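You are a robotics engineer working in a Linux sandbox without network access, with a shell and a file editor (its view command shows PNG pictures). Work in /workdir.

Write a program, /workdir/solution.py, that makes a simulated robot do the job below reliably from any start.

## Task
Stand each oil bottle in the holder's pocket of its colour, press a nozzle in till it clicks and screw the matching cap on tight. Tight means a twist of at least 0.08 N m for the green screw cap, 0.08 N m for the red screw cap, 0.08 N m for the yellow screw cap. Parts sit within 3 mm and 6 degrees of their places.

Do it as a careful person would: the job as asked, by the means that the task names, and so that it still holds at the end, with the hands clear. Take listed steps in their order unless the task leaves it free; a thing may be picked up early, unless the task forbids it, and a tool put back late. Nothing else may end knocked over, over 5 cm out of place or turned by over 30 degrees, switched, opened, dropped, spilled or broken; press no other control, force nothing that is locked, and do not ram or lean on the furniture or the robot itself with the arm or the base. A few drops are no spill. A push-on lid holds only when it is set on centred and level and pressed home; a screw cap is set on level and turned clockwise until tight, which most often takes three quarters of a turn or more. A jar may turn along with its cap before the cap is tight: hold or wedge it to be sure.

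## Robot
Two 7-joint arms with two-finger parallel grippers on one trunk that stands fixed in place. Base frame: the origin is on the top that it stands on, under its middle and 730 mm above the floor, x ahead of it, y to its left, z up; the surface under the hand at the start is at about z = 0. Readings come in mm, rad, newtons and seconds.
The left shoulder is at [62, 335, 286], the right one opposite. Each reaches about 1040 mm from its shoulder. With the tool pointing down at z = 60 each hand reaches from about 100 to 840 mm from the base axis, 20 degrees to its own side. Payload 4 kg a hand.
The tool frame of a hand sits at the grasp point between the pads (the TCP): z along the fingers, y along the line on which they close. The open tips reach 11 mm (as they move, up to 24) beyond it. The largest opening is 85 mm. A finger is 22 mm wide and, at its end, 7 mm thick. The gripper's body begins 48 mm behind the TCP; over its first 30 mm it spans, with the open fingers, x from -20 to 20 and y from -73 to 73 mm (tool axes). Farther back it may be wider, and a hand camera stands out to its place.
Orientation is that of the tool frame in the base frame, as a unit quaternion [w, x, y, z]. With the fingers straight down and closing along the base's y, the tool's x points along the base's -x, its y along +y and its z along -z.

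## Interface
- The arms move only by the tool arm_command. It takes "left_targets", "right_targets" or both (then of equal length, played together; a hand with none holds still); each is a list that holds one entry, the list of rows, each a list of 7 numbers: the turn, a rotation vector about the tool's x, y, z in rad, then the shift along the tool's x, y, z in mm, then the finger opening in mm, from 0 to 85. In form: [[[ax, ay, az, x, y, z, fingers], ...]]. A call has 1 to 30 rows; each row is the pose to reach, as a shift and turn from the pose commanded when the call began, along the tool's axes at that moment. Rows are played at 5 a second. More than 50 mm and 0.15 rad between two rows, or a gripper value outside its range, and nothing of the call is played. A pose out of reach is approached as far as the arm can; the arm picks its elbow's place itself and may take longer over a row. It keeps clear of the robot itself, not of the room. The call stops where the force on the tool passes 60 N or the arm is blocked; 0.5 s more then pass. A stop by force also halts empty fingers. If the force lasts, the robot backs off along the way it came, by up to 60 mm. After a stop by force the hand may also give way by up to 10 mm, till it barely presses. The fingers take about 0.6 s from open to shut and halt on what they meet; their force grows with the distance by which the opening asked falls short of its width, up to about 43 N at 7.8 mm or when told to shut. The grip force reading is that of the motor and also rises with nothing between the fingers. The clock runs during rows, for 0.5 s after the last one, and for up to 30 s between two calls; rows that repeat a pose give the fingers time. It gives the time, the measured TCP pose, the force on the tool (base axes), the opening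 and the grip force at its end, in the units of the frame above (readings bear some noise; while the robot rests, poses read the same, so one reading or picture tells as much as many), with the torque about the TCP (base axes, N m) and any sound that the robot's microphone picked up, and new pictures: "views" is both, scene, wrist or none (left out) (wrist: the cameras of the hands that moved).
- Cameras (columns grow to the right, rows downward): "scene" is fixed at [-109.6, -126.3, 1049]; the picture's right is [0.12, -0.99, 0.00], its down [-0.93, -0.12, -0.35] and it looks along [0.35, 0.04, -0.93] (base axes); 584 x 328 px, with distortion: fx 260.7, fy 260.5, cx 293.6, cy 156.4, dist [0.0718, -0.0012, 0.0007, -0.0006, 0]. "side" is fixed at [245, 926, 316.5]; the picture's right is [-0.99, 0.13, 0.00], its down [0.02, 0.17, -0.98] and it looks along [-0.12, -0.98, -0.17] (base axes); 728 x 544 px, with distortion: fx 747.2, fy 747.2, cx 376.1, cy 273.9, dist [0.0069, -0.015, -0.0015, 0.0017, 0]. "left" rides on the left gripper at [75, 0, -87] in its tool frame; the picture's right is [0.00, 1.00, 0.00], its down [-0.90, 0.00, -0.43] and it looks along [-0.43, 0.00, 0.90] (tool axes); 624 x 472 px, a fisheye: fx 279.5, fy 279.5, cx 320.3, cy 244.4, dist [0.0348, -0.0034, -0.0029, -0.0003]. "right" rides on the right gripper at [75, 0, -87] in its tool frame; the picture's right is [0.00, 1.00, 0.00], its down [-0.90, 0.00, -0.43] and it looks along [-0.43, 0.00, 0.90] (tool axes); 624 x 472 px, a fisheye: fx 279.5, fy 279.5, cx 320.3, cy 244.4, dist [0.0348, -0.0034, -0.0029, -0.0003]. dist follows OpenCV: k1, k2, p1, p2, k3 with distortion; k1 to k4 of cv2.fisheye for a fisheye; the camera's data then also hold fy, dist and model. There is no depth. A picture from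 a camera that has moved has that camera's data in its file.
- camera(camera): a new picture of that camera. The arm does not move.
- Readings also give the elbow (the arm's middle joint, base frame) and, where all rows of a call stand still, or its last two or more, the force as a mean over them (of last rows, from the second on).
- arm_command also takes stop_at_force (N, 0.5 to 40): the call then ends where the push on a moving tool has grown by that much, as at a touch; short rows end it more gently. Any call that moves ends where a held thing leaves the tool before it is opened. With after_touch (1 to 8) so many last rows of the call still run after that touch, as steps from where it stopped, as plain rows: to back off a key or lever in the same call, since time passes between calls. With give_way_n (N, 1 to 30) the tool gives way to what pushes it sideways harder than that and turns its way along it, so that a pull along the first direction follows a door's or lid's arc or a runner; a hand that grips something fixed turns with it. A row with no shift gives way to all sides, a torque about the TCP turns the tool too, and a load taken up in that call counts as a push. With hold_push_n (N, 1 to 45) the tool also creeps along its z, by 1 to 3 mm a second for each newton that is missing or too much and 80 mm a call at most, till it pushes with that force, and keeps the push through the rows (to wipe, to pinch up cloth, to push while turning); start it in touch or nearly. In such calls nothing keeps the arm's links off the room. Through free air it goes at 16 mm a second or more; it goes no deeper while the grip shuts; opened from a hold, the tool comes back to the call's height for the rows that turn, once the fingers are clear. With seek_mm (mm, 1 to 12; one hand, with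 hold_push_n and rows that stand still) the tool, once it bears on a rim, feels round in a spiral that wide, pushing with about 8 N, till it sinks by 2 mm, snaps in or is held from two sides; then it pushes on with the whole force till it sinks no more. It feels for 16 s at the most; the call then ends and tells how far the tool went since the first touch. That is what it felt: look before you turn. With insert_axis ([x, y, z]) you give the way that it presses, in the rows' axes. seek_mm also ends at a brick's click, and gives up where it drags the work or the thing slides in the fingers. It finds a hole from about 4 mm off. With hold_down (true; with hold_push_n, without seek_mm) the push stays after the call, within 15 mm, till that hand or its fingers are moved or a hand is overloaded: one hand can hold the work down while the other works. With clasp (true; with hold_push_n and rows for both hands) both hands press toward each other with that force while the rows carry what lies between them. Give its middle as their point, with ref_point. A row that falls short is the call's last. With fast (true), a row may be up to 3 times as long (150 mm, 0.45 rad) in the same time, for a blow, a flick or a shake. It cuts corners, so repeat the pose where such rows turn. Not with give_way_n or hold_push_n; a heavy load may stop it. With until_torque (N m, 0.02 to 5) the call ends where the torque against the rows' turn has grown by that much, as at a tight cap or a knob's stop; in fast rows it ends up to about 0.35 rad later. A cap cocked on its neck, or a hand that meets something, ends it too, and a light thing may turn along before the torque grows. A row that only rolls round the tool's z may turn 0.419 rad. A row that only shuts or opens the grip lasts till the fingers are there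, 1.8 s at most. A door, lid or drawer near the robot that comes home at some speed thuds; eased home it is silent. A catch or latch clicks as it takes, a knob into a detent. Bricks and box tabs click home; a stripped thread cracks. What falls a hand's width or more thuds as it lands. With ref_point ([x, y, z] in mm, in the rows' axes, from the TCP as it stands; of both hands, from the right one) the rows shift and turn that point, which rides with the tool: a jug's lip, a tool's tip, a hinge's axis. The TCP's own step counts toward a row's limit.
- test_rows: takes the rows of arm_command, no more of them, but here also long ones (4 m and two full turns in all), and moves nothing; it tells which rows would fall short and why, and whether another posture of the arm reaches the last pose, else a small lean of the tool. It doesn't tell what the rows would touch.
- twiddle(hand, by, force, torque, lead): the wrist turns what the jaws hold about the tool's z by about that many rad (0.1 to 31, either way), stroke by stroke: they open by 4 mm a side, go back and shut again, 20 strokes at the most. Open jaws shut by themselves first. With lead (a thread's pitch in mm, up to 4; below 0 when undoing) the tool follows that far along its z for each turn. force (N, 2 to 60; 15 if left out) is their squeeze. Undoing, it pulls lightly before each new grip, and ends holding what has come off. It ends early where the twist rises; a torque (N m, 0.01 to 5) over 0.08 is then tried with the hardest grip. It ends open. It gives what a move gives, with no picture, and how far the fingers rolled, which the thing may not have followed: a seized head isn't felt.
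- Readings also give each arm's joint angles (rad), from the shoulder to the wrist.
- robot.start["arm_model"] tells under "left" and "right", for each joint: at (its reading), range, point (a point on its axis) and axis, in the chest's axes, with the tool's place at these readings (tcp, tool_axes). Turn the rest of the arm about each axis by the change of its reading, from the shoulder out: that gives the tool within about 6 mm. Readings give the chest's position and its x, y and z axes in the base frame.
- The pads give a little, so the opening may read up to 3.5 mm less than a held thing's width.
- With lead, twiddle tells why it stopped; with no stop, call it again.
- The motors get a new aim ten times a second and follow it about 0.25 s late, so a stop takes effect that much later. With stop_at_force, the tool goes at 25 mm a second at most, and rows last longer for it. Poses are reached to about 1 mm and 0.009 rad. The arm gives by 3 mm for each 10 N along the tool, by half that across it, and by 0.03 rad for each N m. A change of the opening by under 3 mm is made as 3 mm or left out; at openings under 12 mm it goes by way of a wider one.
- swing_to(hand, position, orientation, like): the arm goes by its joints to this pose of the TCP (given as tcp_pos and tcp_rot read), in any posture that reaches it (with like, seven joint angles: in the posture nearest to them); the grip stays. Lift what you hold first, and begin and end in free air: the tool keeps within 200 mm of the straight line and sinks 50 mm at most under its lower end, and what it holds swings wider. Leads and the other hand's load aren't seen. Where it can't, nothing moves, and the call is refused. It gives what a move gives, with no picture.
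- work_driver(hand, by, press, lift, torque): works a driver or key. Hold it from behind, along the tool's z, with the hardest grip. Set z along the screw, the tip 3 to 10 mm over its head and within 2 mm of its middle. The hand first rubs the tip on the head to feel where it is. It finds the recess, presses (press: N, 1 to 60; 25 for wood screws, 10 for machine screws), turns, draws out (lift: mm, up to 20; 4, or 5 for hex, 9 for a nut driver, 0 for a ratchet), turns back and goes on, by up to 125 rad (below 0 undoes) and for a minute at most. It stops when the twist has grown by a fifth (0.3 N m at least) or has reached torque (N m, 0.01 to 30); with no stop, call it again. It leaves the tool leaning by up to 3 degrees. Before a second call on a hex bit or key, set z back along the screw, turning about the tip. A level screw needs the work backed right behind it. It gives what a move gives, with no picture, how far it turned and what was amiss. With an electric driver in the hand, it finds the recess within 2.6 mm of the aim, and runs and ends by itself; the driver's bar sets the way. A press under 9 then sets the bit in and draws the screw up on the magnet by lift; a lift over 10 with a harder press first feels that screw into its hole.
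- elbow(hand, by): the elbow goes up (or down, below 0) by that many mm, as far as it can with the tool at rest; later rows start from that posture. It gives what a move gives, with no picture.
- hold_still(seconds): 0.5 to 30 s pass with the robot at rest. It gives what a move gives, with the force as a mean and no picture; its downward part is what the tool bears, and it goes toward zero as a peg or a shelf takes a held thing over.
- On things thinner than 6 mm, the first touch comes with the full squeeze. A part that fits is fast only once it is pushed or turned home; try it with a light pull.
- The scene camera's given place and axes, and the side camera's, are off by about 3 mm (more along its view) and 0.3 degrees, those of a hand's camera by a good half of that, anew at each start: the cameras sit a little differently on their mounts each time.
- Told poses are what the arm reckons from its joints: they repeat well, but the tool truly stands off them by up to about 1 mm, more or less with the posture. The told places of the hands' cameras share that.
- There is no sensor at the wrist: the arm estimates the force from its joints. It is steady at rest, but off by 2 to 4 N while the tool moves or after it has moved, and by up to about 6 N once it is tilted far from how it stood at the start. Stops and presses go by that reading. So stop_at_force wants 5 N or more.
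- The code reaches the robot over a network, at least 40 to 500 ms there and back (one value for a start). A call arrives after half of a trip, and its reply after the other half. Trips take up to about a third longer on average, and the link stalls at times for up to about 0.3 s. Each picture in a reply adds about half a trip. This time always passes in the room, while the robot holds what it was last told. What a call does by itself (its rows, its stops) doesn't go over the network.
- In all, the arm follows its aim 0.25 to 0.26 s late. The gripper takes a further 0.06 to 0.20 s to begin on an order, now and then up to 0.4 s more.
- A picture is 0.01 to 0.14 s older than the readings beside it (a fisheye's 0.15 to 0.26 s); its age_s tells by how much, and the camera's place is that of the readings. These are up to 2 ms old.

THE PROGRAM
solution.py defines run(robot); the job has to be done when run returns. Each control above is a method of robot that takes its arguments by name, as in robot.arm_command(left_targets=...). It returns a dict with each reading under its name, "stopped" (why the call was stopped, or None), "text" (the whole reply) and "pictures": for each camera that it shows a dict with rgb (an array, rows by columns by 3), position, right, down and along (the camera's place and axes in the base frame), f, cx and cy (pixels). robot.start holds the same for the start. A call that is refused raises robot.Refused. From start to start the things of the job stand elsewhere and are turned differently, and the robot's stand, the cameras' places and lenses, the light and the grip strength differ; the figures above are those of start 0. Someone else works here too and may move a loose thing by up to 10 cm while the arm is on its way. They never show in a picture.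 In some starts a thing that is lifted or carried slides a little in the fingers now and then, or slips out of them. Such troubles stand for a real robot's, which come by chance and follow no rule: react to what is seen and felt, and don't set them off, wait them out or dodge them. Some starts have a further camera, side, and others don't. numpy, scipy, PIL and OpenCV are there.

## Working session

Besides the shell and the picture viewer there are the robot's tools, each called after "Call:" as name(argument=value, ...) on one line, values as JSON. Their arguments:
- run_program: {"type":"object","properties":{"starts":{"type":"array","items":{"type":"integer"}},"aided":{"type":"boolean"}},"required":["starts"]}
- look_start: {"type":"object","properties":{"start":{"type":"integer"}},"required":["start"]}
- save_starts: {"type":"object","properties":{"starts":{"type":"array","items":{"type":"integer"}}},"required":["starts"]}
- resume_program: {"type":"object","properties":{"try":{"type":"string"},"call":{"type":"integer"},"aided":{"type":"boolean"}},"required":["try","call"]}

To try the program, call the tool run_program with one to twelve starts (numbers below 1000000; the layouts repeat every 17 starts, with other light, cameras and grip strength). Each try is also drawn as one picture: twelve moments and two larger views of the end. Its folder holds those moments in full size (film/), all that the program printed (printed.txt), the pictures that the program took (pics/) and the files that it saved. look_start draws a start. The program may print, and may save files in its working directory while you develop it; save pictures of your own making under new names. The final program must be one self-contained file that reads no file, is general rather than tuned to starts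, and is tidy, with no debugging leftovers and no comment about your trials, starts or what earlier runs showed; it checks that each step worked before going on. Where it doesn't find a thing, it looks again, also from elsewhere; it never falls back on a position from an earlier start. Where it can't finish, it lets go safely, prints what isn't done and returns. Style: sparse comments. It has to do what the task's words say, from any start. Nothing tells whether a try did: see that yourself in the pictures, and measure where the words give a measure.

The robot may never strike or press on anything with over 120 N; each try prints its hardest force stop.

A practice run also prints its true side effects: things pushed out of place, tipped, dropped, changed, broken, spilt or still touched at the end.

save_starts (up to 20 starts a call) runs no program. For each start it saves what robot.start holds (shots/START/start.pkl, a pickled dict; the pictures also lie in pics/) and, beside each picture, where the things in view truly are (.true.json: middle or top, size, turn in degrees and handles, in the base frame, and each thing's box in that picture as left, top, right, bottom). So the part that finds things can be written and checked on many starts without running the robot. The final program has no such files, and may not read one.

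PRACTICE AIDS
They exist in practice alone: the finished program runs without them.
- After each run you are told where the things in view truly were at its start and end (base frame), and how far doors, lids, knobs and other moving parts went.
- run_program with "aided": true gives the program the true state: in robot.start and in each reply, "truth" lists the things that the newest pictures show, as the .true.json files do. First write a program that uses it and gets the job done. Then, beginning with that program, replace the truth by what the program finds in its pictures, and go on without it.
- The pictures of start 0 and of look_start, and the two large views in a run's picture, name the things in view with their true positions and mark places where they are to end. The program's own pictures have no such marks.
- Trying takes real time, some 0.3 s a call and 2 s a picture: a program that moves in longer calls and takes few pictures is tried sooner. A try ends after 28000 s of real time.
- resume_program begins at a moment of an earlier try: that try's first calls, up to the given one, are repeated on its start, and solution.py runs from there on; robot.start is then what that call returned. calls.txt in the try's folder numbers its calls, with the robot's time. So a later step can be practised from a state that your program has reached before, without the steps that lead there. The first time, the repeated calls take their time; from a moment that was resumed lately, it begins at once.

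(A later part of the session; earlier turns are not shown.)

```bash
cd /workdir && cat src/d_body.py && cat src/f_scene.py && cat src/h_eyes.py
```

```text
# ---------------------------------------------------------------- moving

def slab(top):
    return Solid(pose((0, 0, top - 500)), (3000, 3000, 500), 0.0)


def downward(yaw=0.0):
    """Tool pointing down, with the camera on the side opposite to yaw."""
    return turn(yaw * Z) @ np.diag([-1.0, 1.0, -1.0])


class Body:
    """The robot: its readings, and moves that keep track of the commanded poses."""

    def __init__(self, robot):
        self.robot, self.reading = robot, robot.start
        self.arms = {hand: Arm(hand, robot.start) for hand in HANDS}
        self.aim = {hand: self.tool(hand) for hand in HANDS}
        self.opening = {hand: min(self.width(hand), OPEN) for hand in HANDS}
        self.parks = {hand: self.park_posture(arm) for hand, arm in self.arms.items()}
        self.random, self.sounds = np.random.default_rng(0), ""

    @staticmethod
    def park_posture(arm):
        T = pose(arm.shoulder + (235, arm.side * 200, 120), downward(arm.side * 100 * DEG))
        return arm.follow(arm.solve(T[None], 0.0)[0], [T])[0]

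    def tool(self, hand):
        w, *v = self.reading[hand + "_tcp_rot"]
        return pose(self.reading[hand + "_tcp_pos"], Rotation.from_quat([*v, w]).as_matrix())

    def joints(self, hand):
        return np.array(self.reading[hand + "_joint angles"])

    def width(self, hand):
        return self.reading[hand + "_gripper_width"]

    def force(self, hand):
        return np.array(self.reading[hand + "_force"])

    def call(self, name, **arguments):
        try:
            reply = getattr(self.robot, name)(**arguments)
        except self.robot.Refused as refusal:
            raise Trouble(f"{name} was refused: {refusal}") from None
        self.reading = {**self.reading, **reply}
        self.sounds += str(reply.get("heard", ""))
        dbg_call(self, name, arguments, reply)  #DBG
        return reply

    def rows(self, hand, poses):
        steps = inverse(self.aim[hand]) @ poses
        rows = np.c_[turn_vector(steps[:, :3, :3]), steps[:, :3, 3], np.full(len(steps), self.opening[hand])]
        return {hand + "_targets": [rows.tolist()]}

    def play(self, hand, poses, **options):
        """Goes through the poses; tells whether the last one was reached without a stop."""
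        poses = np.array(poses)
        while len(poses):
            reach = length(turn_vector(self.aim[hand][:3, :3].T @ poses[:30, :3, :3]))
            count = int(np.argmax(reach > 2.8)) or 30
            part, poses = poses[:count], poses[count:]
            reply = self.call("arm_command", **self.rows(hand, part), **options)
            if reply["stopped"] or "out of reach" in reply["text"] or "hold_push_n" in options:
                self.aim[hand] = self.tool(hand)
                return False
            self.aim[hand] = part[-1]
        return True

    def go(self, hand, *corners, step=30.0, angle=0.12, **options):
        return self.play(hand, through([self.aim[hand], *corners], step, angle), **options)

    def must_go(self, hand, *corners, **options):
        if not self.go(hand, *corners, **options):
            raise Trouble(f"the {hand} hand was stopped on its way")

    def jaws(self, hand, opening):
        self.opening[hand] = float(np.clip(opening, 0, OPEN))
        self.play(hand, [self.aim[hand]] * 3)

    def can_follow(self, hand, poses):
        """Asks the robot whether it would reach these poses, one after another."""
        poses = poses[np.unique(np.linspace(0, len(poses) - 1, 30).round().astype(int))]
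        try:
            return "every row is in reach" in self.robot.test_rows(**self.rows(hand, poses))["text"]
        except self.robot.Refused:
            return False

    def own_solids(self, hand, parked=False):
        """What of the robot this hand's arm must avoid: (for the hand, for the links)."""
        other = HANDS[hand == "left"]
        q = self.parks[other] if parked else self.joints(other)
        rest = MAST + self.arms[other].column + self.arms[other].link_solids(q, OPEN)
        return rest + self.arms[hand].column, rest

    def swing_gap(self, hand, q, solids):
        arm = self.arms[hand]
        for_hand, for_links = self.own_solids(hand)
        gap = hand_clearance(arm.forward(q)[0], hand_balls(self.opening[hand]), solids + for_hand)
        return np.minimum(gap, arm.link_clearance(q, solids + for_links))

    def route(self, hand, goal, solids):
        """Postures between which straight joint moves stay clear, found in a lazily checked road map."""
        arm, start = self.arms[hand], self.joints(hand)
        margin = min(22.0, *(self.swing_gap(hand, np.array([start, goal]), solids) - 2))

        def clear(a, b):
            return self.swing_gap(hand, np.linspace(a, b, int(np.abs(b - a).max() / 0.04) + 2), solids).min() > margin

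        if clear(start, goal):
            return [start, goal]
        nodes = []
        for q in np.linspace(start, goal, 5):
            T = arm.forward(q[None])[0][0]
            for shift in ((0, 0, 70), (0, 0, 160), (90, 0, 90), (150, 0, 220), (0, 0, 280)):
                lifted = arm.follow(q, between(T, moved(T, shift), 60))
                nodes += [] if lifted is None else [lifted[-1]]
            nodes += [np.append(self.parks[hand][:6], q[6]), *(q + self.random.normal(0, 0.35, (12, 7)))]
        nodes = np.array(nodes)
        nodes = nodes[(arm.slack(nodes) > 0.05) & (arm.forward(nodes)[0][:, 2, 2] < -0.3)]
        nodes = np.vstack([start, goal, nodes[self.swing_gap(hand, nodes, solids) > margin + 5]])
        steps = np.abs(nodes[:, None] - nodes)
        cost = steps.max(-1) + 0.3 * steps[..., :6].sum(-1) + 0.4
        passed = set()
        for _ in range(400):
            total, before = dijkstra(cost, indices=0, return_predecessors=True)
            if np.isinf(total[1]):
                break
            path = [1]
            while path[0]:
                path.insert(0, before[path[0]])
            for edge in zip(path, path[1:]):
                if edge not in passed and not clear(*nodes[list(edge)]):
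                    cost[edge] = cost[edge[::-1]] = 0
                    break
                passed.add(edge)
            else:
                return list(nodes[path])
        raise Trouble(f"no clear way for the {hand} arm")

    def swing(self, hand, goal, solids):
        """Takes the arm to a posture, in swings short enough to run as they were checked."""
        arm = self.arms[hand]
        route = self.route(hand, goal, solids)
        for a, b in zip(route, route[1:]):
            for q in np.linspace(a, b, int(np.abs(b - a)[:6].max() / 0.9) + 2)[1:]:
                T = arm.forward(q[None])[0][0]
                *v, w = Rotation.from_matrix(T[:3, :3]).as_quat().tolist()
                reply = self.call("swing_to", hand=hand, position=T[:3, 3].tolist(), orientation=[w, *v],
                                  like=q.tolist())
                arrived = not reply["stopped"] and apart(self.tool(hand), T)[0] < 4
                self.aim[hand] = T if arrived else self.tool(hand)
                if not arrived:
                    raise Trouble(f"the {hand} arm was stopped in a swing")

    def park(self, hand, solids):
        q = self.parks[hand]
        distance, angle = apart(self.tool(hand), self.arms[hand].forward(q[None])[0][0])
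        if distance > 10 or angle > 0.1 or np.abs(self.joints(hand) - q).max() > 0.7:
            self.swing(hand, q, solids)


# ---------------------------------------------------------------- where things are

FIXTURE_AREA = ((0, 1100), (-850, 850), 0.0)
PART_AREA = ((-80, 860), (-620, 700), 0.0)
SURE = 0.45


def lying(count, y=Z):
    return [turn(k * np.pi / 4 * Z) @ frame(y, X) for k in range(count)]


# The ways in which a part may rest, the usual ones first.
POSTURES = {"bottle": [[turn(k * np.pi / 4 * Z) for k in range(4)], lying(8) + lying(8, Y)],
            "cap": [lying(4) + [np.eye(3)]], "nozzle": [lying(8) + [np.eye(3)]]}


class Scene:
    """What is known of the things on the table."""

    def __init__(self):
        self.fixtures = [Thing("leaflet", "white"), Thing("carton", "wood"), Thing("holder", "white"),
                         Thing("stand", "wood")]
        self.holder = self.fixtures[2]
        self.bottles = [Thing("bottle", colour) for colour in COLOURS]
        self.caps = [Thing("cap", colour) for colour in COLOURS]
        self.nozzles = [Thing("nozzle", "white") for _ in COLOURS]
        self.parts = self.bottles + self.caps + self.nozzles
        self.things = self.fixtures + self.parts
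        self.pockets, self.held, self.ghosts, self.expected = None, None, [], []

    def pocket(self, colour):
        return self.holder.T @ pose((self.pockets[colour], 0, POCKET_FLOOR))

    def solids(self, *without):
        there = [thing for thing in self.things if thing.T is not None and thing not in without]
        return [solid for thing in there for solid in thing.solids()] + self.expected

    def level(self, thing):
        """Height of what a loose part rests on."""
        return apply(thing.T, np.vstack(SHAPES[thing.kind]))[:, 2].min()

    def on_table(self, points):
        """Which points lie well between things that stand on the table."""
        feet = [apply(thing.T, SHAPES[thing.kind][0]) for thing in self.fixtures if thing.T is not None]
        feet = np.vstack(feet + [(60, 380, 0), (60, -380, 0)])
        hull = cv2.convexHull(feet[feet[:, 2] < 1, :2].astype(np.float32))
        return np.array([cv2.pointPolygonTest(hull, (float(x), float(y)), True) > 15 for x, y, _ in points])

    def missing(self):
        return [thing for thing in self.things if thing.T is None and not thing.absent]

    def riders(self, bottle):
        return [part for part in self.nozzles + self.caps if part.seat is bottle]

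    def shift(self, thing, T):
        for rider in self.riders(thing):
            rider.T = T @ inverse(thing.T) @ rider.T
        thing.T = T

    def fit(self, views, thing, T, reach=8.0, known=False):
        """Fits a thing by its colour or, where it is known to be there, by any edges if these do better."""
        spin = () if thing.kind in ("cap", "nozzle") and abs(T[2, 2]) > 0.9 else (Z,)
        fits = [fit(views, model_of(thing.kind, tone), T, self.solids(thing), turns=spin, reach=reach)
                for tone in (thing.colour, "any")[:1 + known]]
        return max(fits, key=lambda f: f.score)

    def has_room(self, thing, T):
        share = 0.75 if thing.kind == "nozzle" else 0.5
        core = apply(T, share * np.vstack(SHAPES[thing.kind]) + (1 - share) * height(thing.kind) / 2 * Z)
        return clearance(core, 0.0, self.solids(thing) + MAST[:1]) > 0

    def sightings(self, views, thing, area, thorough):
        """Fits of a thing at the likeliest places in an area, the best first."""
        kind, level, screens = thing.kind, area[2], self.solids(thing)
        if thing in self.fixtures:
            screens = [s for other in self.fixtures if other.T is not None for s in other.solids()]
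            places = search(views, kind, thing.colour, area, screens, 5)
            fits = [self.fit(views, thing, standing(place, place[2]), 3 * PROBES[kind][0]) for place in places]
            return sorted(fits, key=lambda f: -f.score)
        fits = []
        for postures, probe in zip(POSTURES[kind], (kind, "cap")[:1 + thorough]):
            for place in search(views, probe, thing.colour, area, screens, 8 if kind == "nozzle" else 3):
                tries = [resting(kind, place, R, level) for R in postures]
                tries = [self.fit(views, thing, T, 8 if probe == kind else 25) for T in tries if self.has_room(thing, T)]
                fits += sorted(tries, key=lambda f: -f.score)[:1]
            if any(f.score > SURE for f in fits):
                break
        return sorted(fits, key=lambda f: -f.score)

    def in_pocket(self, views, bottle):
        """Tells whether a bottle is seen standing in its pocket, and if so takes note of it."""
        pocket = self.pocket(bottle.colour)
        f = self.fit(views, bottle, pocket, 4)
        if f.score < SURE or f.seen < 0.55 or apart(f.T, pocket)[0] > 5:
            return False
        bottle.lose()
        bottle.T, bottle.seat = f.T, self.holder
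        self.remember(bottle, views)
        return True

    def find(self, views, things=None, area=None, least=0.0, thorough=False):
        """Looks for things in an area, or all over the table; if thorough, also for bottles that have fallen."""
        found = {}
        for thing in things or self.missing():
            if thing in self.bottles and self.pockets and self.in_pocket(views, thing):
                continue
            if thing in self.caps and self.bottles[self.caps.index(thing)] in self.missing() and not thorough:
                continue
            if str(thing) not in found:
                whole = PART_AREA if thing in self.parts else FIXTURE_AREA
                found[str(thing)] = self.sightings(views, thing, area or whole, thorough)
                dbg(thing, [(round(f.score, 2), round(f.seen, 1)) for f in found[str(thing)]]) if VERB else 0  #DBG
            for f in found[str(thing)]:
                doubted = sum(length(f.T[:3, 3] - place) < 30 for name, place in self.ghosts if name == str(thing))
                needed = SURE + 0.12 * (thing.kind == "nozzle") + 0.08 * doubted
                # From one side alone, a standing bottle and a fallen one can look alike.
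                twice = thing in self.bottles and (f.T[2, 2] < 0.5 or thing.T is None and thing.last is not None)
                if f.score > max(needed, least) and f.seen > (1.3 if twice else 0.55) and self.has_room(thing, f.T):
                    thing.lose()
                    thing.T = f.T
                    self.remember(thing, views)
                    dbg("found", thing, thing.centre.round(1), thing.axis.round(2), round(f.score, 2), round(f.seen, 1))  #DBG
                    break

    def remember(self, thing, views):
        """Keeps the views that show a thing best, and turns a cap's pose end for end if they call for it."""
        model, solids = model_of(thing.kind, thing.colour), self.solids(thing)
        worth = {view: contour(view, model, thing.T, solids)[1] * view.scale(thing.centre) * view.trust
                 for view in thing.views + views}
        thing.views = [view for view in sorted(worth, key=worth.get, reverse=True)[:4] if worth[view] > 0.02]
        if thing.kind == "cap":
            thing.evidence += open_end(views, thing.T, solids)
            if thing.evidence < 0:
                thing.T, thing.evidence = thing.T @ pose(Z * CAP_HEIGHT, turn(np.pi * Y)), -thing.evidence

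    def follow(self, view):
        """Checks all things against a new view, and refines their poses or finds where they have gone."""
        for thing in self.things:
            if thing.T is None or thing is self.held or view in thing.views or thing.seat in self.bottles:
                continue
            loose, scale = thing in self.parts and not thing.seat, view.scale(thing.centre)
            f = self.fit([view], thing, thing.T, 6 if thing in self.parts else 12)
            if f.seen < 0.15:
                continue
            if thing.kind == "nozzle" and scale > 0.75 and f.seen > 0.6:
                tries = [resting("nozzle", thing.centre, R, self.level(thing)) for R in POSTURES["nozzle"][0]]
                other = max((self.fit([view], thing, T) for T in tries), key=lambda f: f.score)
                if other.score > max(0.65, f.score + 0.08) and other.T[:3, 2] @ thing.axis < 0.9:
                    f, thing.T, thing.views = other, other.T, []
            shift = length(apply(f.T, Z * height(thing.kind) / 2) - thing.centre)
            if f.score > SURE and shift < (3 + 2 / scale if thing in self.parts else 12):
                self.remember(thing, [view])
                thing.doubts = 0
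                if view in thing.views:
                    self.shift(thing, self.fit(thing.views, thing, thing.T, 4).T)
            elif loose and f.seen > 0.7 and self.fit([view], thing, thing.T, 2, True).score < SURE:
                dbg("doubt", thing, round(f.score, 2), round(f.seen, 2), round(shift, 1))  #DBG
                before, (x, y, _) = thing.T, thing.centre
                thing.doubts += 1
                self.find([view], [thing], ((x - 130, x + 130), (y - 130, y + 130), 0.0), f.score + 0.25)
                if thing.T is before and (f.score < 0.3 or thing.doubts > 2):
                    dbg("lost", thing)  #DBG
                    self.ghosts.append((str(thing), before[:3, 3]))
                    thing.lose()

    def read_labels(self, views):
        """Tells which pocket has which colour from the labels on the holder's side."""
        solids, places = self.solids(self.holder), (-POCKET_PITCH, 0, POCKET_PITCH)
        votes = np.zeros((3, 3))
        for side, view, (k, x) in itertools.product((1, -1), views, enumerate(places)):
            points = apply(self.holder.T, [(x + dx, side * 35, z) for dx in range(-28, 29, 7) for z in (12, 20, 28)])
            facing = side * unit(view.eye - points.mean(0)) @ self.holder.T[:3, 1]
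            if facing * view.scale(points[0]) > 0.08:
                rgb, seen = view.sample(view.project(points)), view.sees(points, solids)
                votes[k] += [np.mean(view.tone(colour, rgb) * seen) for colour in COLOURS]
        orders = sorted(itertools.permutations(range(3)), key=lambda order: -votes[order, range(3)].sum())
        dbg("labels", votes.round(1).tolist())  #DBG
        if votes[orders[0], range(3)].sum() > votes[orders[1], range(3)].sum() + 0.6:
            self.pockets = {colour: places[k] for colour, k in zip(COLOURS, orders[0])}


# ---------------------------------------------------------------- looking about

def other_hand(hand):
    return HANDS[hand == "left"]


class Scout:
    """Takes pictures, and takes the empty hands to where they are needed."""

    def __init__(self, body, scene, planner):
        self.body, self.scene, self.planner = body, scene, planner
        self.first_views = {camera: [] for camera in ("scene", *HANDS)}
        self.tints, self.errors, self.visited = {}, {}, []

    def view(self, camera, picture):
        body, screens = self.body, MAST[:3]
        for hand, arm in body.arms.items():
            links = arm.link_solids(body.joints(hand), body.opening[hand])
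            own = links[:2] + finger_solids(body.tool(hand), min(body.width(hand), OPEN))
            screens = screens + arm.column + (own if hand == camera else links)
        view = View(picture, body.tool(camera) if camera in HANDS else None, screens)
        first, fresh = self.first_views[camera], [view]
        if len(first) < 5 and (camera == "scene" or body.width(camera) > OPEN - 1) or not first:
            first.append(view)
            fresh, self.tints[camera] = first, table_tint(first)
            if camera in HANDS:
                self.errors[camera] = camera_error(first) if body.width(camera) > OPEN - 1 else np.zeros(3)
        for each in fresh:
            each.gauge(self.tints[camera], self.scene.solids())
            if camera in HANDS:
                each.eye = each.told + each.tool[:3, :3] @ self.errors[camera]
        return view

    def picture(self, camera):
        self.body.call("hold_still", seconds=0.5)
        return self.view(camera, self.body.call("camera", camera=camera)["pictures"][camera])

    def look(self, camera):
        view = self.picture(camera)
        self.scene.follow(view)
        return view

    def ceiling(self):
        """The height above which nothing that is unknown or that someone has moved can stand."""
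        return 275.0 if any(thing.T is None and not thing.absent for thing in self.scene.fixtures[:2]) else SAFE_HEIGHT - 25

    def rise(self, hand):
        body, solids = self.body, self.scene.solids(self.scene.held)
        T, balls = body.aim[hand], hand_balls(body.opening[hand])
        if hand_clearance(T[None], balls, [], -self.ceiling())[0] > 20:
            return
        ways = [way for way, _ in self.planner.way_up(hand, T, body.opening[hand], solids)] or [-T[:3, 2], Z]
        lift = self.ceiling() + 45 - (apply(T, balls[:, :3])[:, 2] - balls[:, 3]).min()
        for way in ways:
            goal = moved(T, way / max(way[2], 0.4) * lift)
            if body.can_follow(hand, between(T, goal)) or way is ways[-1]:
                body.go(hand, goal)
                return

    def travel(self, hand, q):
        """Parks the other arm and swings this one, both above everything."""
        solids = self.scene.solids(self.scene.held) + [slab(self.ceiling())]
        for each in HANDS:
            self.rise(each)
        self.body.park(other_hand(hand), solids)
        self.body.swing(hand, q, solids)
        self.planner.last_hand = hand

    def park(self):
        for hand in HANDS:
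            self.rise(hand)
        for hand in sorted(HANDS, key=lambda hand: hand != self.planner.last_hand):
            self.body.park(hand, self.scene.solids() + [slab(self.ceiling())])

    def visit(self, points, weights, facing=None, without=None):
        """Takes a picture from where the points show best, and, where given, from the sides that they face."""
        body, planner, solids = self.body, self.planner, self.scene.solids()
        heights = (330,) if self.ceiling() > 200 else (195, 260, 330)
        tools = np.array([pose(p, downward(a * np.pi / 4)) for a in range(8)
                          for p in itertools.product(range(90, 760, 70), range(-450, 560, 70), heights)])
        cameras = tools @ CAMERA_IN_TOOL

        def worth(cameras):
            rays = points - cameras[:, None, :3, 3]
            value = weights * ramp(280 / length(rays), 0.4, 0.75 if len(points) > 50 else 1.3)
            if facing is not None:
                value = value * ramp(-(unit(rays) * facing).sum(-1), 0.2, 0.65)
            x, y, z = np.moveaxis(unit(rays) @ cameras[:, :3, :3], -1, 0)
            return value * (z > 0.6) * (y > -0.7) * (y < np.where(np.abs(x) < 0.22, 0.45, 0.1))

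        value = worth(cameras).sum(1)
        for eye in self.visited[-6:]:
            value *= 0.3 + 0.7 * ramp(length(cameras[:, :3, 3] - eye), 40, 160)
        index = np.argsort(-value)[:500]
        options = []
        for hand in HANDS:
            q, cost = planner.postures(hand, tools[index], solids + [slab(self.ceiling())])
            cost += 0.3 * np.abs(q - body.joints(hand)).max(-1)
            clear = np.isfinite(cost).any(1) & (planner.gaps(hand, tools[index], OPEN, solids) > 25)
            for i in np.flatnonzero(clear)[:40]:
                k, view, j = np.nanargmin(cost[i]), copy.copy(self.first_views[hand][0]), index[i]
                view.eye, view.R = cameras[j, :3, 3], cameras[j, :3, :3].T
                view.screens = MAST[:3] + finger_solids(tools[j], OPEN) + [s for arm in body.arms.values() for s in arm.column]
                all_ = worth(cameras[j, None])[0]
                share = all_ @ view.sees(points, self.scene.solids(without)) / max(all_.sum(), 1e-9)
                options.append((value[j] * share / (12 + cost[i, k]), hand, j, q[i, k]))
        for _, hand, j, q in sorted(options, key=lambda option: -option[0])[:5]:
            q = planner.follows(hand, q, [tools[j]], solids)
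            if q is not None:
                self.visited.append(cameras[j, :3, 3])
                self.rise(hand)
                if body.opening[hand] < OPEN:
                    body.jaws(hand, OPEN)
                self.travel(hand, q)
                return self.look(hand)
        raise Trouble("no place to look from")

    def search(self, views, looks=10):
        """Looks from more and more places until all things are found."""
        scene, points = self.scene, TABLE_POINTS[::7] + 12 * Z
        for look in range(looks + 1):
            scene.find(views, thorough=look > 2)
            missing = scene.missing()
            if look >= 5:
                for thing in set(missing) & set(scene.fixtures) - {scene.holder}:
                    thing.absent = True
            if not missing or look == looks:
                return
            middle = (300, 0, 0) if scene.holder.T is None else scene.holder.centre
            centres = [middle if thing.last is None else thing.last[:3, 3] for thing in missing]
            spread = [300 if thing.last is None else 110 + 40 * look for thing in missing]
            weights = sum(np.exp(-0.5 * (length(points - c) / s) ** 2) for c, s in zip(centres, spread))
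            weights *= clearance(points[:, None], 0, scene.solids()) > 0
            for view in views:
                weights *= 1 - 0.85 * view.sees(points, scene.solids()) * ramp(view.scale(points), 0.4, 0.65) * view.trust
            views = views + [self.visit(points, weights)]

    def survey(self):
        scene = self.scene
        for hand in HANDS:
            self.view(hand, self.body.robot.start["pictures"][hand])
        self.park()
        views = [self.picture(camera) for camera in ("scene", *HANDS)]
        self.search(views)
        views = [view for first in self.first_views.values() for view in first]
        for _ in range(4):
            if scene.holder.T is not None and scene.pockets is None:
                scene.read_labels(views)
            if scene.holder.T is not None and scene.pockets is None:
                sides = np.array([(x, y, 20) for x in (-POCKET_PITCH, 0, POCKET_PITCH) for y in (-38, 38)])
                facing = np.sign(sides[:, 1:2]) * scene.holder.T[:3, 1]
                weights = sum(np.maximum((unit(v.eye - scene.holder.centre) * facing).sum(1), 0) * v.trust for v in views)
                views.append(self.visit(apply(scene.holder.T, sides), 1 / (0.5 + weights), facing))

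    def inspect(self, thing):
        """Has a closer look at a part as long as it isn't plain which way it points."""
        for _ in range(4):
            if thing.T is None or thing.looks > 2:
                return
            if thing.kind == "cap" and thing.evidence < 0.7:
                facing = np.array([-thing.axis, thing.axis])
                target = thing.centre + 22 * facing, np.ones(2), facing
            elif thing.doubts or max([view.scale(thing.centre) for view in thing.views], default=0) < 0.6:
                target = thing.centre[None], np.ones(1)
            else:
                return
            thing.looks += 1
            self.visit(*target, without=thing)
```

```bash
cd /workdir && cat src/g_plan.py
```

```text
# ---------------------------------------------------------------- planning

SAFE_HEIGHT = 160.0
STANDOFF = {"bottle": 70.0, "cap": 55.0, "nozzle": 55.0}
SWIVELS = (0.0, 0.4, -0.4, 0.8, -0.8, 1.2, -1.2)
# Along the axis of each part: the stretch that the pads can hold, and how low they may reach for it to go home.
GRIP_ZONE = {"bottle": (20, 86, 64), "cap": (0, 38, 9), "nozzle": (8, 18, 9)}

Grip = namedtuple("Grip", "T tool width cost direct")
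Pick = namedtuple("Pick", "cost hand grip opening way high q")
Plan = namedtuple("Plan", "thing pick goal hover path target")


def back(T, by):
    return T @ pose((0, 0, -by))


def closing_frames(thing):
    """The part's pose, turned about its axis so that its y is a line on which the jaws may close."""
    if thing.kind == "bottle":
        frames = [(thing.T @ pose(R=turn(k * np.pi / 2 * Z)), 46.0 if k % 2 else 28.0, 2.0 * (k % 2)) for k in range(4)]
        return [f for f in frames if abs(f[0][2, 1]) < 0.2]
    width = 28.0 if thing.kind == "cap" else 18.0
    if abs(thing.axis[2]) > 0.9:
        return [(thing.T @ pose(R=turn(a * DEG * Z)), width, 0.0) for a in range(0, 360, 15)]
    level = pose(thing.T[:3, 3], frame(np.cross(Z, thing.axis), thing.axis))
    rolls = (0, 15, -15, 30, -30) if thing.kind == "cap" else (0, 12, -12)
    return [(level @ pose(R=turn((roll + half) * DEG * Z)), width, abs(roll) / 8) for roll in rolls for half in (0, 180)]


def grips(thing, floor):
    """Ways to hold a part that rests at the height floor."""
    low, high, lowest = GRIP_ZONE[thing.kind]
    for T, width, cost in closing_frames(thing):
        tip, balls = tip_reach(width), hand_balls(width + 6)
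        corners = np.array([(11, 0, tip), (-11, 0, tip), (-11, 0, tip - 37), (11, 0, tip - 37)])
        edge = np.linspace(corners, np.roll(corners, 1, 0), 60).reshape(-1, 3)
        for lean in range(-170, 181, 10):
            R = turn(lean * DEG * Y) @ downward()
            if (T[:3, :3] @ R)[2, 2] > -0.25:
                continue
            across, _, along = (edge @ R.T).T
            side, depth = -1 if lean > 0 else 1, 11.0 if thing.kind != "cap" else 11 + abs(np.sin(lean * DEG))
            shift = side * (depth - (side * across).max())
            if abs(T[2, 0]) > 0.5:
                room = (apply(T @ pose((shift, 0, 0), R), balls[:, :3])[:, 2] - balls[:, 3]).min() - floor - 1.8
                shift, depth = shift + min(room, 0) / -T[2, 0], depth + min(room, 0) / abs(T[2, 0])
            if depth < 3.5:
                continue
            held = along[np.abs(across + shift) < 0.5]
            over_neck = along[np.abs(across + shift) < (5.5 if thing.kind == "nozzle" else 99)]
            for rise, direct in ((lowest - over_neck.min(), True), ((low + high - held.min() - held.max()) / 2, False)):
                contact = min(high, held.max() + rise) - max(low, held.min() + rise)
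                if contact > 4 and (abs(lean) <= 80 if direct else thing.kind != "bottle" or not thing.upright):
                    tool = T @ pose((shift, 0, rise), R)
                    yield Grip(thing.T if thing.kind == "bottle" else T, tool, width, cost + 8 / contact + 6 * (1 + tool[2, 2]), direct)


def rough_grips(thing, floor):
    """Ways to hold a small lying part askew, which will do to get it out of a corner."""
    points = apply(thing.T, np.vstack(SHAPES[thing.kind])) - thing.centre
    for skew in range(0, 360, 15):
        y = turn(skew * DEG * Z) @ unit(thing.axis * (1, 1, 0))
        width, middle = float(np.ceil(np.ptp(points @ y) / 2) * 2), ((points @ y).min() + (points @ y).max()) / 2
        for lean, offset in itertools.product(range(-45, 46, 15), (0, 6, -6)):
            R = frame(y, -Z) @ turn(lean * DEG * Y)
            tip = np.append(thing.centre[:2], floor + 2 + 11 * abs(R[2, 0])) + middle * y + offset * np.cross(y, Z)
            across, _, along = (thing.centre - tip) @ R
            if abs(across) < 8.5 and along < -3:
                cost = 7 + 3 * abs(np.sin(2 * skew * DEG)) + abs(across) / 6 + 6 * (1 + R[2, 2])
                yield Grip(thing.T, back(pose(tip, R), tip_reach(width)), width, cost, False)


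class Planner:
    """Finds grips, postures and paths that keep clear of everything known."""

    def __init__(self, body, scene):
        self.body, self.scene = body, scene
        self.last_hand, self.failed = None, []

    def has_failed(self, hand, tool):
        return any(np.all(np.less(apart(tool, pick.grip.tool), (20, 0.33))) for pick in self.failed if pick.hand == hand)

    def postures(self, hand, tools, solids):
        """For each tool pose and swivel, the joint angles and what they cost; the cost is inf where they won't do."""
        arm = self.body.arms[hand]
        q = np.stack([arm.solve(tools, swivel) for swivel in SWIVELS], 1)
        cost, slack = np.full(q.shape[:2], np.inf), arm.slack(q)
        good = (slack > 0.08) & (q[..., 3] > 0.4)
        if good.any():
            gap = arm.link_clearance(q[good], solids + self.body.own_solids(hand, True)[1])
            cost[good] = np.where(gap > 12, 30 / np.maximum(gap, 1) + 0.25 / slack[good], np.inf)
        return q, cost + np.abs(SWIVELS) + 0.5 * (hand != self.last_hand)

    def follows(self, hand, q, poses, solids):
        """The posture at the end of a path, or None if the arm can't go along it."""
        arm = self.body.arms[hand]
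        postures = arm.follow(q, poses)
        if postures is not None and arm.link_clearance(postures, solids + self.body.own_solids(hand, True)[1]).min() > 8:
            return postures[-1]

    def gaps(self, hand, tools, opening, solids, offsets=(pose(),), shifts=(0 * Z,)):
        """Least gap of the hand at each of the tools, moved by offsets in its own axes and by shifts."""
        poses = np.stack([tools @ offset + np.pad(np.reshape(shift, (3, 1)), ((0, 1), (3, 0)))
                          for offset in offsets for shift in shifts])
        gaps = hand_clearance(poses.reshape(-1, 4, 4), hand_balls(opening), solids + self.body.own_solids(hand, True)[0], 12)
        return gaps.reshape(len(poses), -1).min(0) - 99 * (gaps.reshape(len(poses), -1) < 0).any(0)

    def way_up(self, hand, T, opening, solids):
        """A direction in which the hand can leave for the safe height, and its pose there."""
        balls = hand_balls(opening)
        rise = max(SAFE_HEIGHT + 25 - (apply(T, balls[:, :3])[:, 2] - balls[:, 3]).min(), 1.0)
        ways = [Z, unit(Z - T[:3, 2]), -T[:3, 2]] + [unit(2 * Z + heading(a)) for a in np.arange(8) * np.pi / 4]
        least = min(self.gaps(hand, T[None], opening, solids)[0] - 1, 8)
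        for way in ways:
            high = moved(T, way / max(way[2], 0.4) * rise)
            gaps = self.gaps(hand, between(T, high, 15), opening, solids)
            if way[2] > 0.4 and gaps.min() > least and gaps[-1] > 11:
                yield way / way[2], high

    def picks(self, thing, direct):
        """Ways to take a part from where it is, the easiest first."""
        scene, standoff = self.scene, STANDOFF[thing.kind]
        solids = scene.solids(thing)
        options = [g for g in grips(thing, scene.level(thing)) if g.direct or not direct]
        if not direct and thing.kind != "bottle" and abs(thing.axis[2]) < 0.5:
            options += rough_grips(thing, scene.level(thing))
        picks = []
        for hand, width in itertools.product(HANDS, {g.width for g in options}):
            same = [g for g in options if g.width == width and not self.has_failed(hand, g.tool)]
            if not same:
                continue
            tools = np.array([g.tool for g in same])
            q, cost = self.postures(hand, tools, solids)
            index = np.flatnonzero(np.isfinite(cost).any(1))
            if len(index):
                shut = self.gaps(hand, tools[index], width, solids, shifts=(0 * Z, 10 * Z, 20 * Z))
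                offsets = [back(pose(), d) for d in np.linspace(0, standoff, 5)]
                plays = np.array([9.0, 6.0, 3.5])
                gaps = np.array([np.minimum(shut, self.gaps(hand, tools[index], width + 2 * play, solids, offsets))
                                 for play in plays])
                risk = np.where(gaps > 1.5, 12 / np.maximum(gaps, 1) + 10 / plays[:, None], np.inf)
                for i, risk, play in zip(index, risk.min(0), plays[risk.argmin(0)]):
                    picks += [Pick(same[i].cost + risk + cost[i, k], hand, same[i], width + 2 * play, None, None, q[i, k])
                              for k in np.argsort(cost[i])[:3] if np.isfinite(risk + cost[i, k])]
        return sorted(picks, key=lambda pick: pick.cost)

    def approach(self, thing, pick):
        """Completes a pick with the way down to it; also gives the posture at the grip."""
        solids, before = self.scene.solids(thing), back(pick.grip.tool, STANDOFF[thing.kind])
        q = self.follows(pick.hand, pick.q, [pick.grip.tool], solids)
        for way, high in self.way_up(pick.hand, before, pick.opening, solids + thing.solids()) if q is not None else ():
            top = self.follows(pick.hand, q, through([pick.grip.tool, before, high], 40), solids)
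            if top is not None:
                return pick._replace(way=way, high=high, q=top), q
        return None, None

    def drops(self, thing, pick, goals, hover, solids):
        """What it costs to let go of the part at each of the goals."""
        grip = pick.grip
        tools = goals @ inverse(grip.T) @ grip.tool
        cost = self.postures(pick.hand, tools, solids)[1].min(1)
        good = np.isfinite(cost)
        if good.any():
            gaps = np.minimum(self.gaps(pick.hand, tools[good], grip.width, solids, shifts=np.linspace(0, hover, 3)[:, None] * Z),
                              self.gaps(pick.hand, tools[good], grip.width + 12, solids,
                                        [back(pose(), d) for d in np.linspace(0, STANDOFF[thing.kind], 4)]))
            lowest = hand_clearance(tools[good], hand_balls(grip.width), [])
            cost[good] += np.where((gaps > 4) & (lowest > 1.2), 30 / np.maximum(gaps, 1), np.inf)
        spin = length(turn_vector(grip.tool[:3, :3].T @ tools[:, :3, :3]))
        return cost + 6 * (1 + tools[:, 2, 2]) + 0.7 * spin

    def carry(self, thing, hand, q, start, way, held, width, goal, hover):
        """Tool poses that take a held part from a clear start to hover above its goal, or None."""
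        solids, end = self.scene.solids(thing), goal @ inverse(held)
        over = moved(end, hover * Z)
        balls = np.vstack([hand_balls(width), thing_balls(thing.kind, held)])
        roomy = np.vstack([hand_balls(width), thing_balls(thing.kind, held) + (0, 0, 0, 8)])
        around = solids + self.body.own_solids(hand, True)[0]
        aside = unit(np.cross(Z, over[:3, 3] - start[:3, 3]))
        tries = 0
        for rise, detour in sorted(itertools.product((0, 45, 90, 135, 190, 250), (0, 70, -70, 150, -150)),
                                   key=lambda o: o[0] + 0.4 * abs(o[1])):
            a = moved(start, way * rise)
            b = moved(over, Z * max(12, a[2, 3] - over[2, 3]))
            middle = between(a, b, 1e9, 1e9)[0]
            middle[:3, :3] = a[:3, :3] @ turn(turn_vector(a[:3, :3].T @ b[:3, :3]) / 2)
            middle[:3, 3] = (a[:3, 3] + b[:3, 3]) / 2 + detour * aside
            if hand_clearance(through([a, middle, b], 12, 0.05), roomy, around).min() < 9:
                continue
            if hand_clearance(through([start, a], 12), balls, around).min() < 1:
                continue
            path = through([start, a, middle, b, over], 30, 0.12)
            last = self.follows(hand, q, [*path, end, back(end, STANDOFF[thing.kind])], solids)
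            if last is not None:
                return path
            tries += 1
            if tries > 2:
                break

    def transfer(self, thing, picks, goals_for, hover, target=None, accept=None, patience=25):
        """The easiest plan that takes a part to one of the goals that goals_for gives for a grip."""
        solids = self.scene.solids(thing)
        if target in self.scene.bottles:
            solids = self.scene.solids(thing, target, *self.scene.riders(target)) + target.solids()[:1]
        options, known = [], {}
        for pick in picks:
            key = (pick.hand, (inverse(pick.grip.T) @ pick.grip.tool).round(1).tobytes(), pick.grip.T.round(2).tobytes())
            if len(options) > 40 and pick.cost > picks[0].cost + 4:
                break
            if key not in known:
                goals = np.array(goals_for(pick.grip))
                known[key] = goals, self.drops(thing, pick, goals, hover, solids)
            goals, costs = known[key]
            options += [(pick.cost + costs[k] + 0.5 * n, pick, goals[k])
                        for n, k in enumerate(np.argsort(costs)[:8]) if np.isfinite(costs[k])]
        approaches, failures = {}, {}
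        while options and patience:
            _, pick, goal = options.pop(int(np.argmin([cost + failures.get(id(p.grip), 0) for cost, p, _ in options])))
            if id(pick) not in approaches:
                approaches[id(pick)] = self.approach(thing, pick)
            (full, q), grip = approaches[id(pick)], pick.grip
            failures[id(grip)] = failures.get(id(grip), 0) + 0.7
            if full is not None:
                patience -= 1
                start = back(grip.tool, STANDOFF[thing.kind])
                q = self.follows(pick.hand, q, [moved(grip.tool, 15 * Z), start], solids)
                held = inverse(grip.tool) @ grip.T
                path = None if q is None else self.carry(thing, pick.hand, q, start, full.way, held, grip.width, goal, hover)
                if path is not None and (accept is None or accept(goal)):
                    return Plan(thing, full, goal, hover, path, target)

    def target(self, thing):
        """What takes a part, or None if that isn't ready for it."""
        scene = self.scene
        if thing.kind == "bottle":
            return scene.holder
        if thing.kind == "nozzle":
            return next((b for b in scene.bottles if b.done and not scene.riders(b)), None)
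        return next((b for b in scene.bottles if b.colour == thing.colour and any(n.done for n in scene.riders(b))), None)

    def home(self, thing, target):
        """A plan that takes a part to its place in one go."""
        if thing.kind == "bottle":
            seat, hover = self.scene.pocket(thing.colour), HOLDER_HEIGHT - POCKET_FLOOR + 16
        else:
            rise, hover = (CAP_LOOSE, 44.0) if thing.kind == "cap" else (NOZZLE_HOME, 22.0)
            seat = target.T @ pose(rise * Z)
        goals = [seat @ pose(R=turn(spin * DEG * Z)) for spin in range(0, 360, 180 if thing.kind == "bottle" else 15)]
        return self.transfer(thing, self.picks(thing, True), lambda grip: goals, hover, target)

    def from_above(self, bottle, level, opening):
        """A hand and its posture well above a bottle, from which it can go down to a level and turn freely."""
        body, solids = self.body, self.scene.solids(bottle, *self.scene.riders(bottle))
        tools = np.array([pose(np.append(bottle.centre[:2], level), downward(a * DEG)) for a in range(0, 360, 30)])
        options = []
        for hand in HANDS:
            q, cost = self.postures(hand, tools, solids)
            cost += 0.3 * np.abs(q - body.joints(hand)).max(-1) + np.abs(q[..., 6]) / 2
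            cost += length(bottle.centre - body.arms[hand].shoulder) / 150
            cost += 40 / np.maximum(self.gaps(hand, tools, opening, solids), 0.1)[:, None]
            options += [(cost[i, k], hand, tools[i], q[i, k]) for i, k in np.argwhere(np.isfinite(cost))]
        for _, hand, tool, q in sorted(options, key=lambda option: option[0])[:12]:
            high = pose(np.append(tool[:2, 3], SAFE_HEIGHT + 65), tool[:3, :3])
            q = self.follows(hand, q, [tool, *between(tool, high)], solids)
            if q is not None:
                return hand, q
        raise Trouble(f"no hand can reach the top of the {bottle}")

    def free_spots(self, thing):
        """Roomy places on the table, not far from a part and from the holder."""
        scene = self.scene
        points = np.stack(np.meshgrid(np.arange(120, 640, 20.0), np.arange(-400, 500, 20.0), [12.0]), -1).reshape(-1, 1, 3)
        solids = scene.solids(thing) + MAST + [s for arm in self.body.arms.values() for s in arm.column]
        tall = [s for s in solids if s.corners()[:, 2].max() > 90]
        room = np.minimum(clearance(points, 0, solids, 75), clearance(points + 70 * Z, 0, tall, 200) / 1.6)
        points = points[:, 0]
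        worth = room - 0.04 * length(points - thing.centre) - 0.06 * length(points - scene.holder.centre)
        worth[(room < 32) | (length(points - thing.centre) < 25) | ~scene.on_table(points)] = -np.inf
        spots = []
        while len(spots) < 4 and np.isfinite(worth.max()):
            spots.append(points[worth.argmax()])
            worth[length(points - spots[-1]) < 90] = -np.inf
        return spots

    def aside(self, thing, handy):
        """A plan that puts a part down elsewhere, at a pose that handy approves of."""
        spots, before = self.free_spots(thing), thing.T

        def goals(grip):
            rests = [np.eye(3)]
            if abs(thing.axis[2]) < 0.5:
                rests = [grip.T[:3, :3]] + rests * (thing.kind == "bottle")
            elif not thing.upright:
                rests += [turn(side * np.pi / 2 * Y) for side in (1, -1)]
            return [resting(thing.kind, spot, turn(a * DEG * Z) @ R) for spot in spots for R in rests for a in range(0, 360, 30)]

        def accept(goal):
            thing.T = goal
            try:
                return handy(thing)
            finally:
                thing.T = before

        return self.transfer(thing, self.picks(thing, False), goals, 15.0, accept=accept) if spots else None
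```

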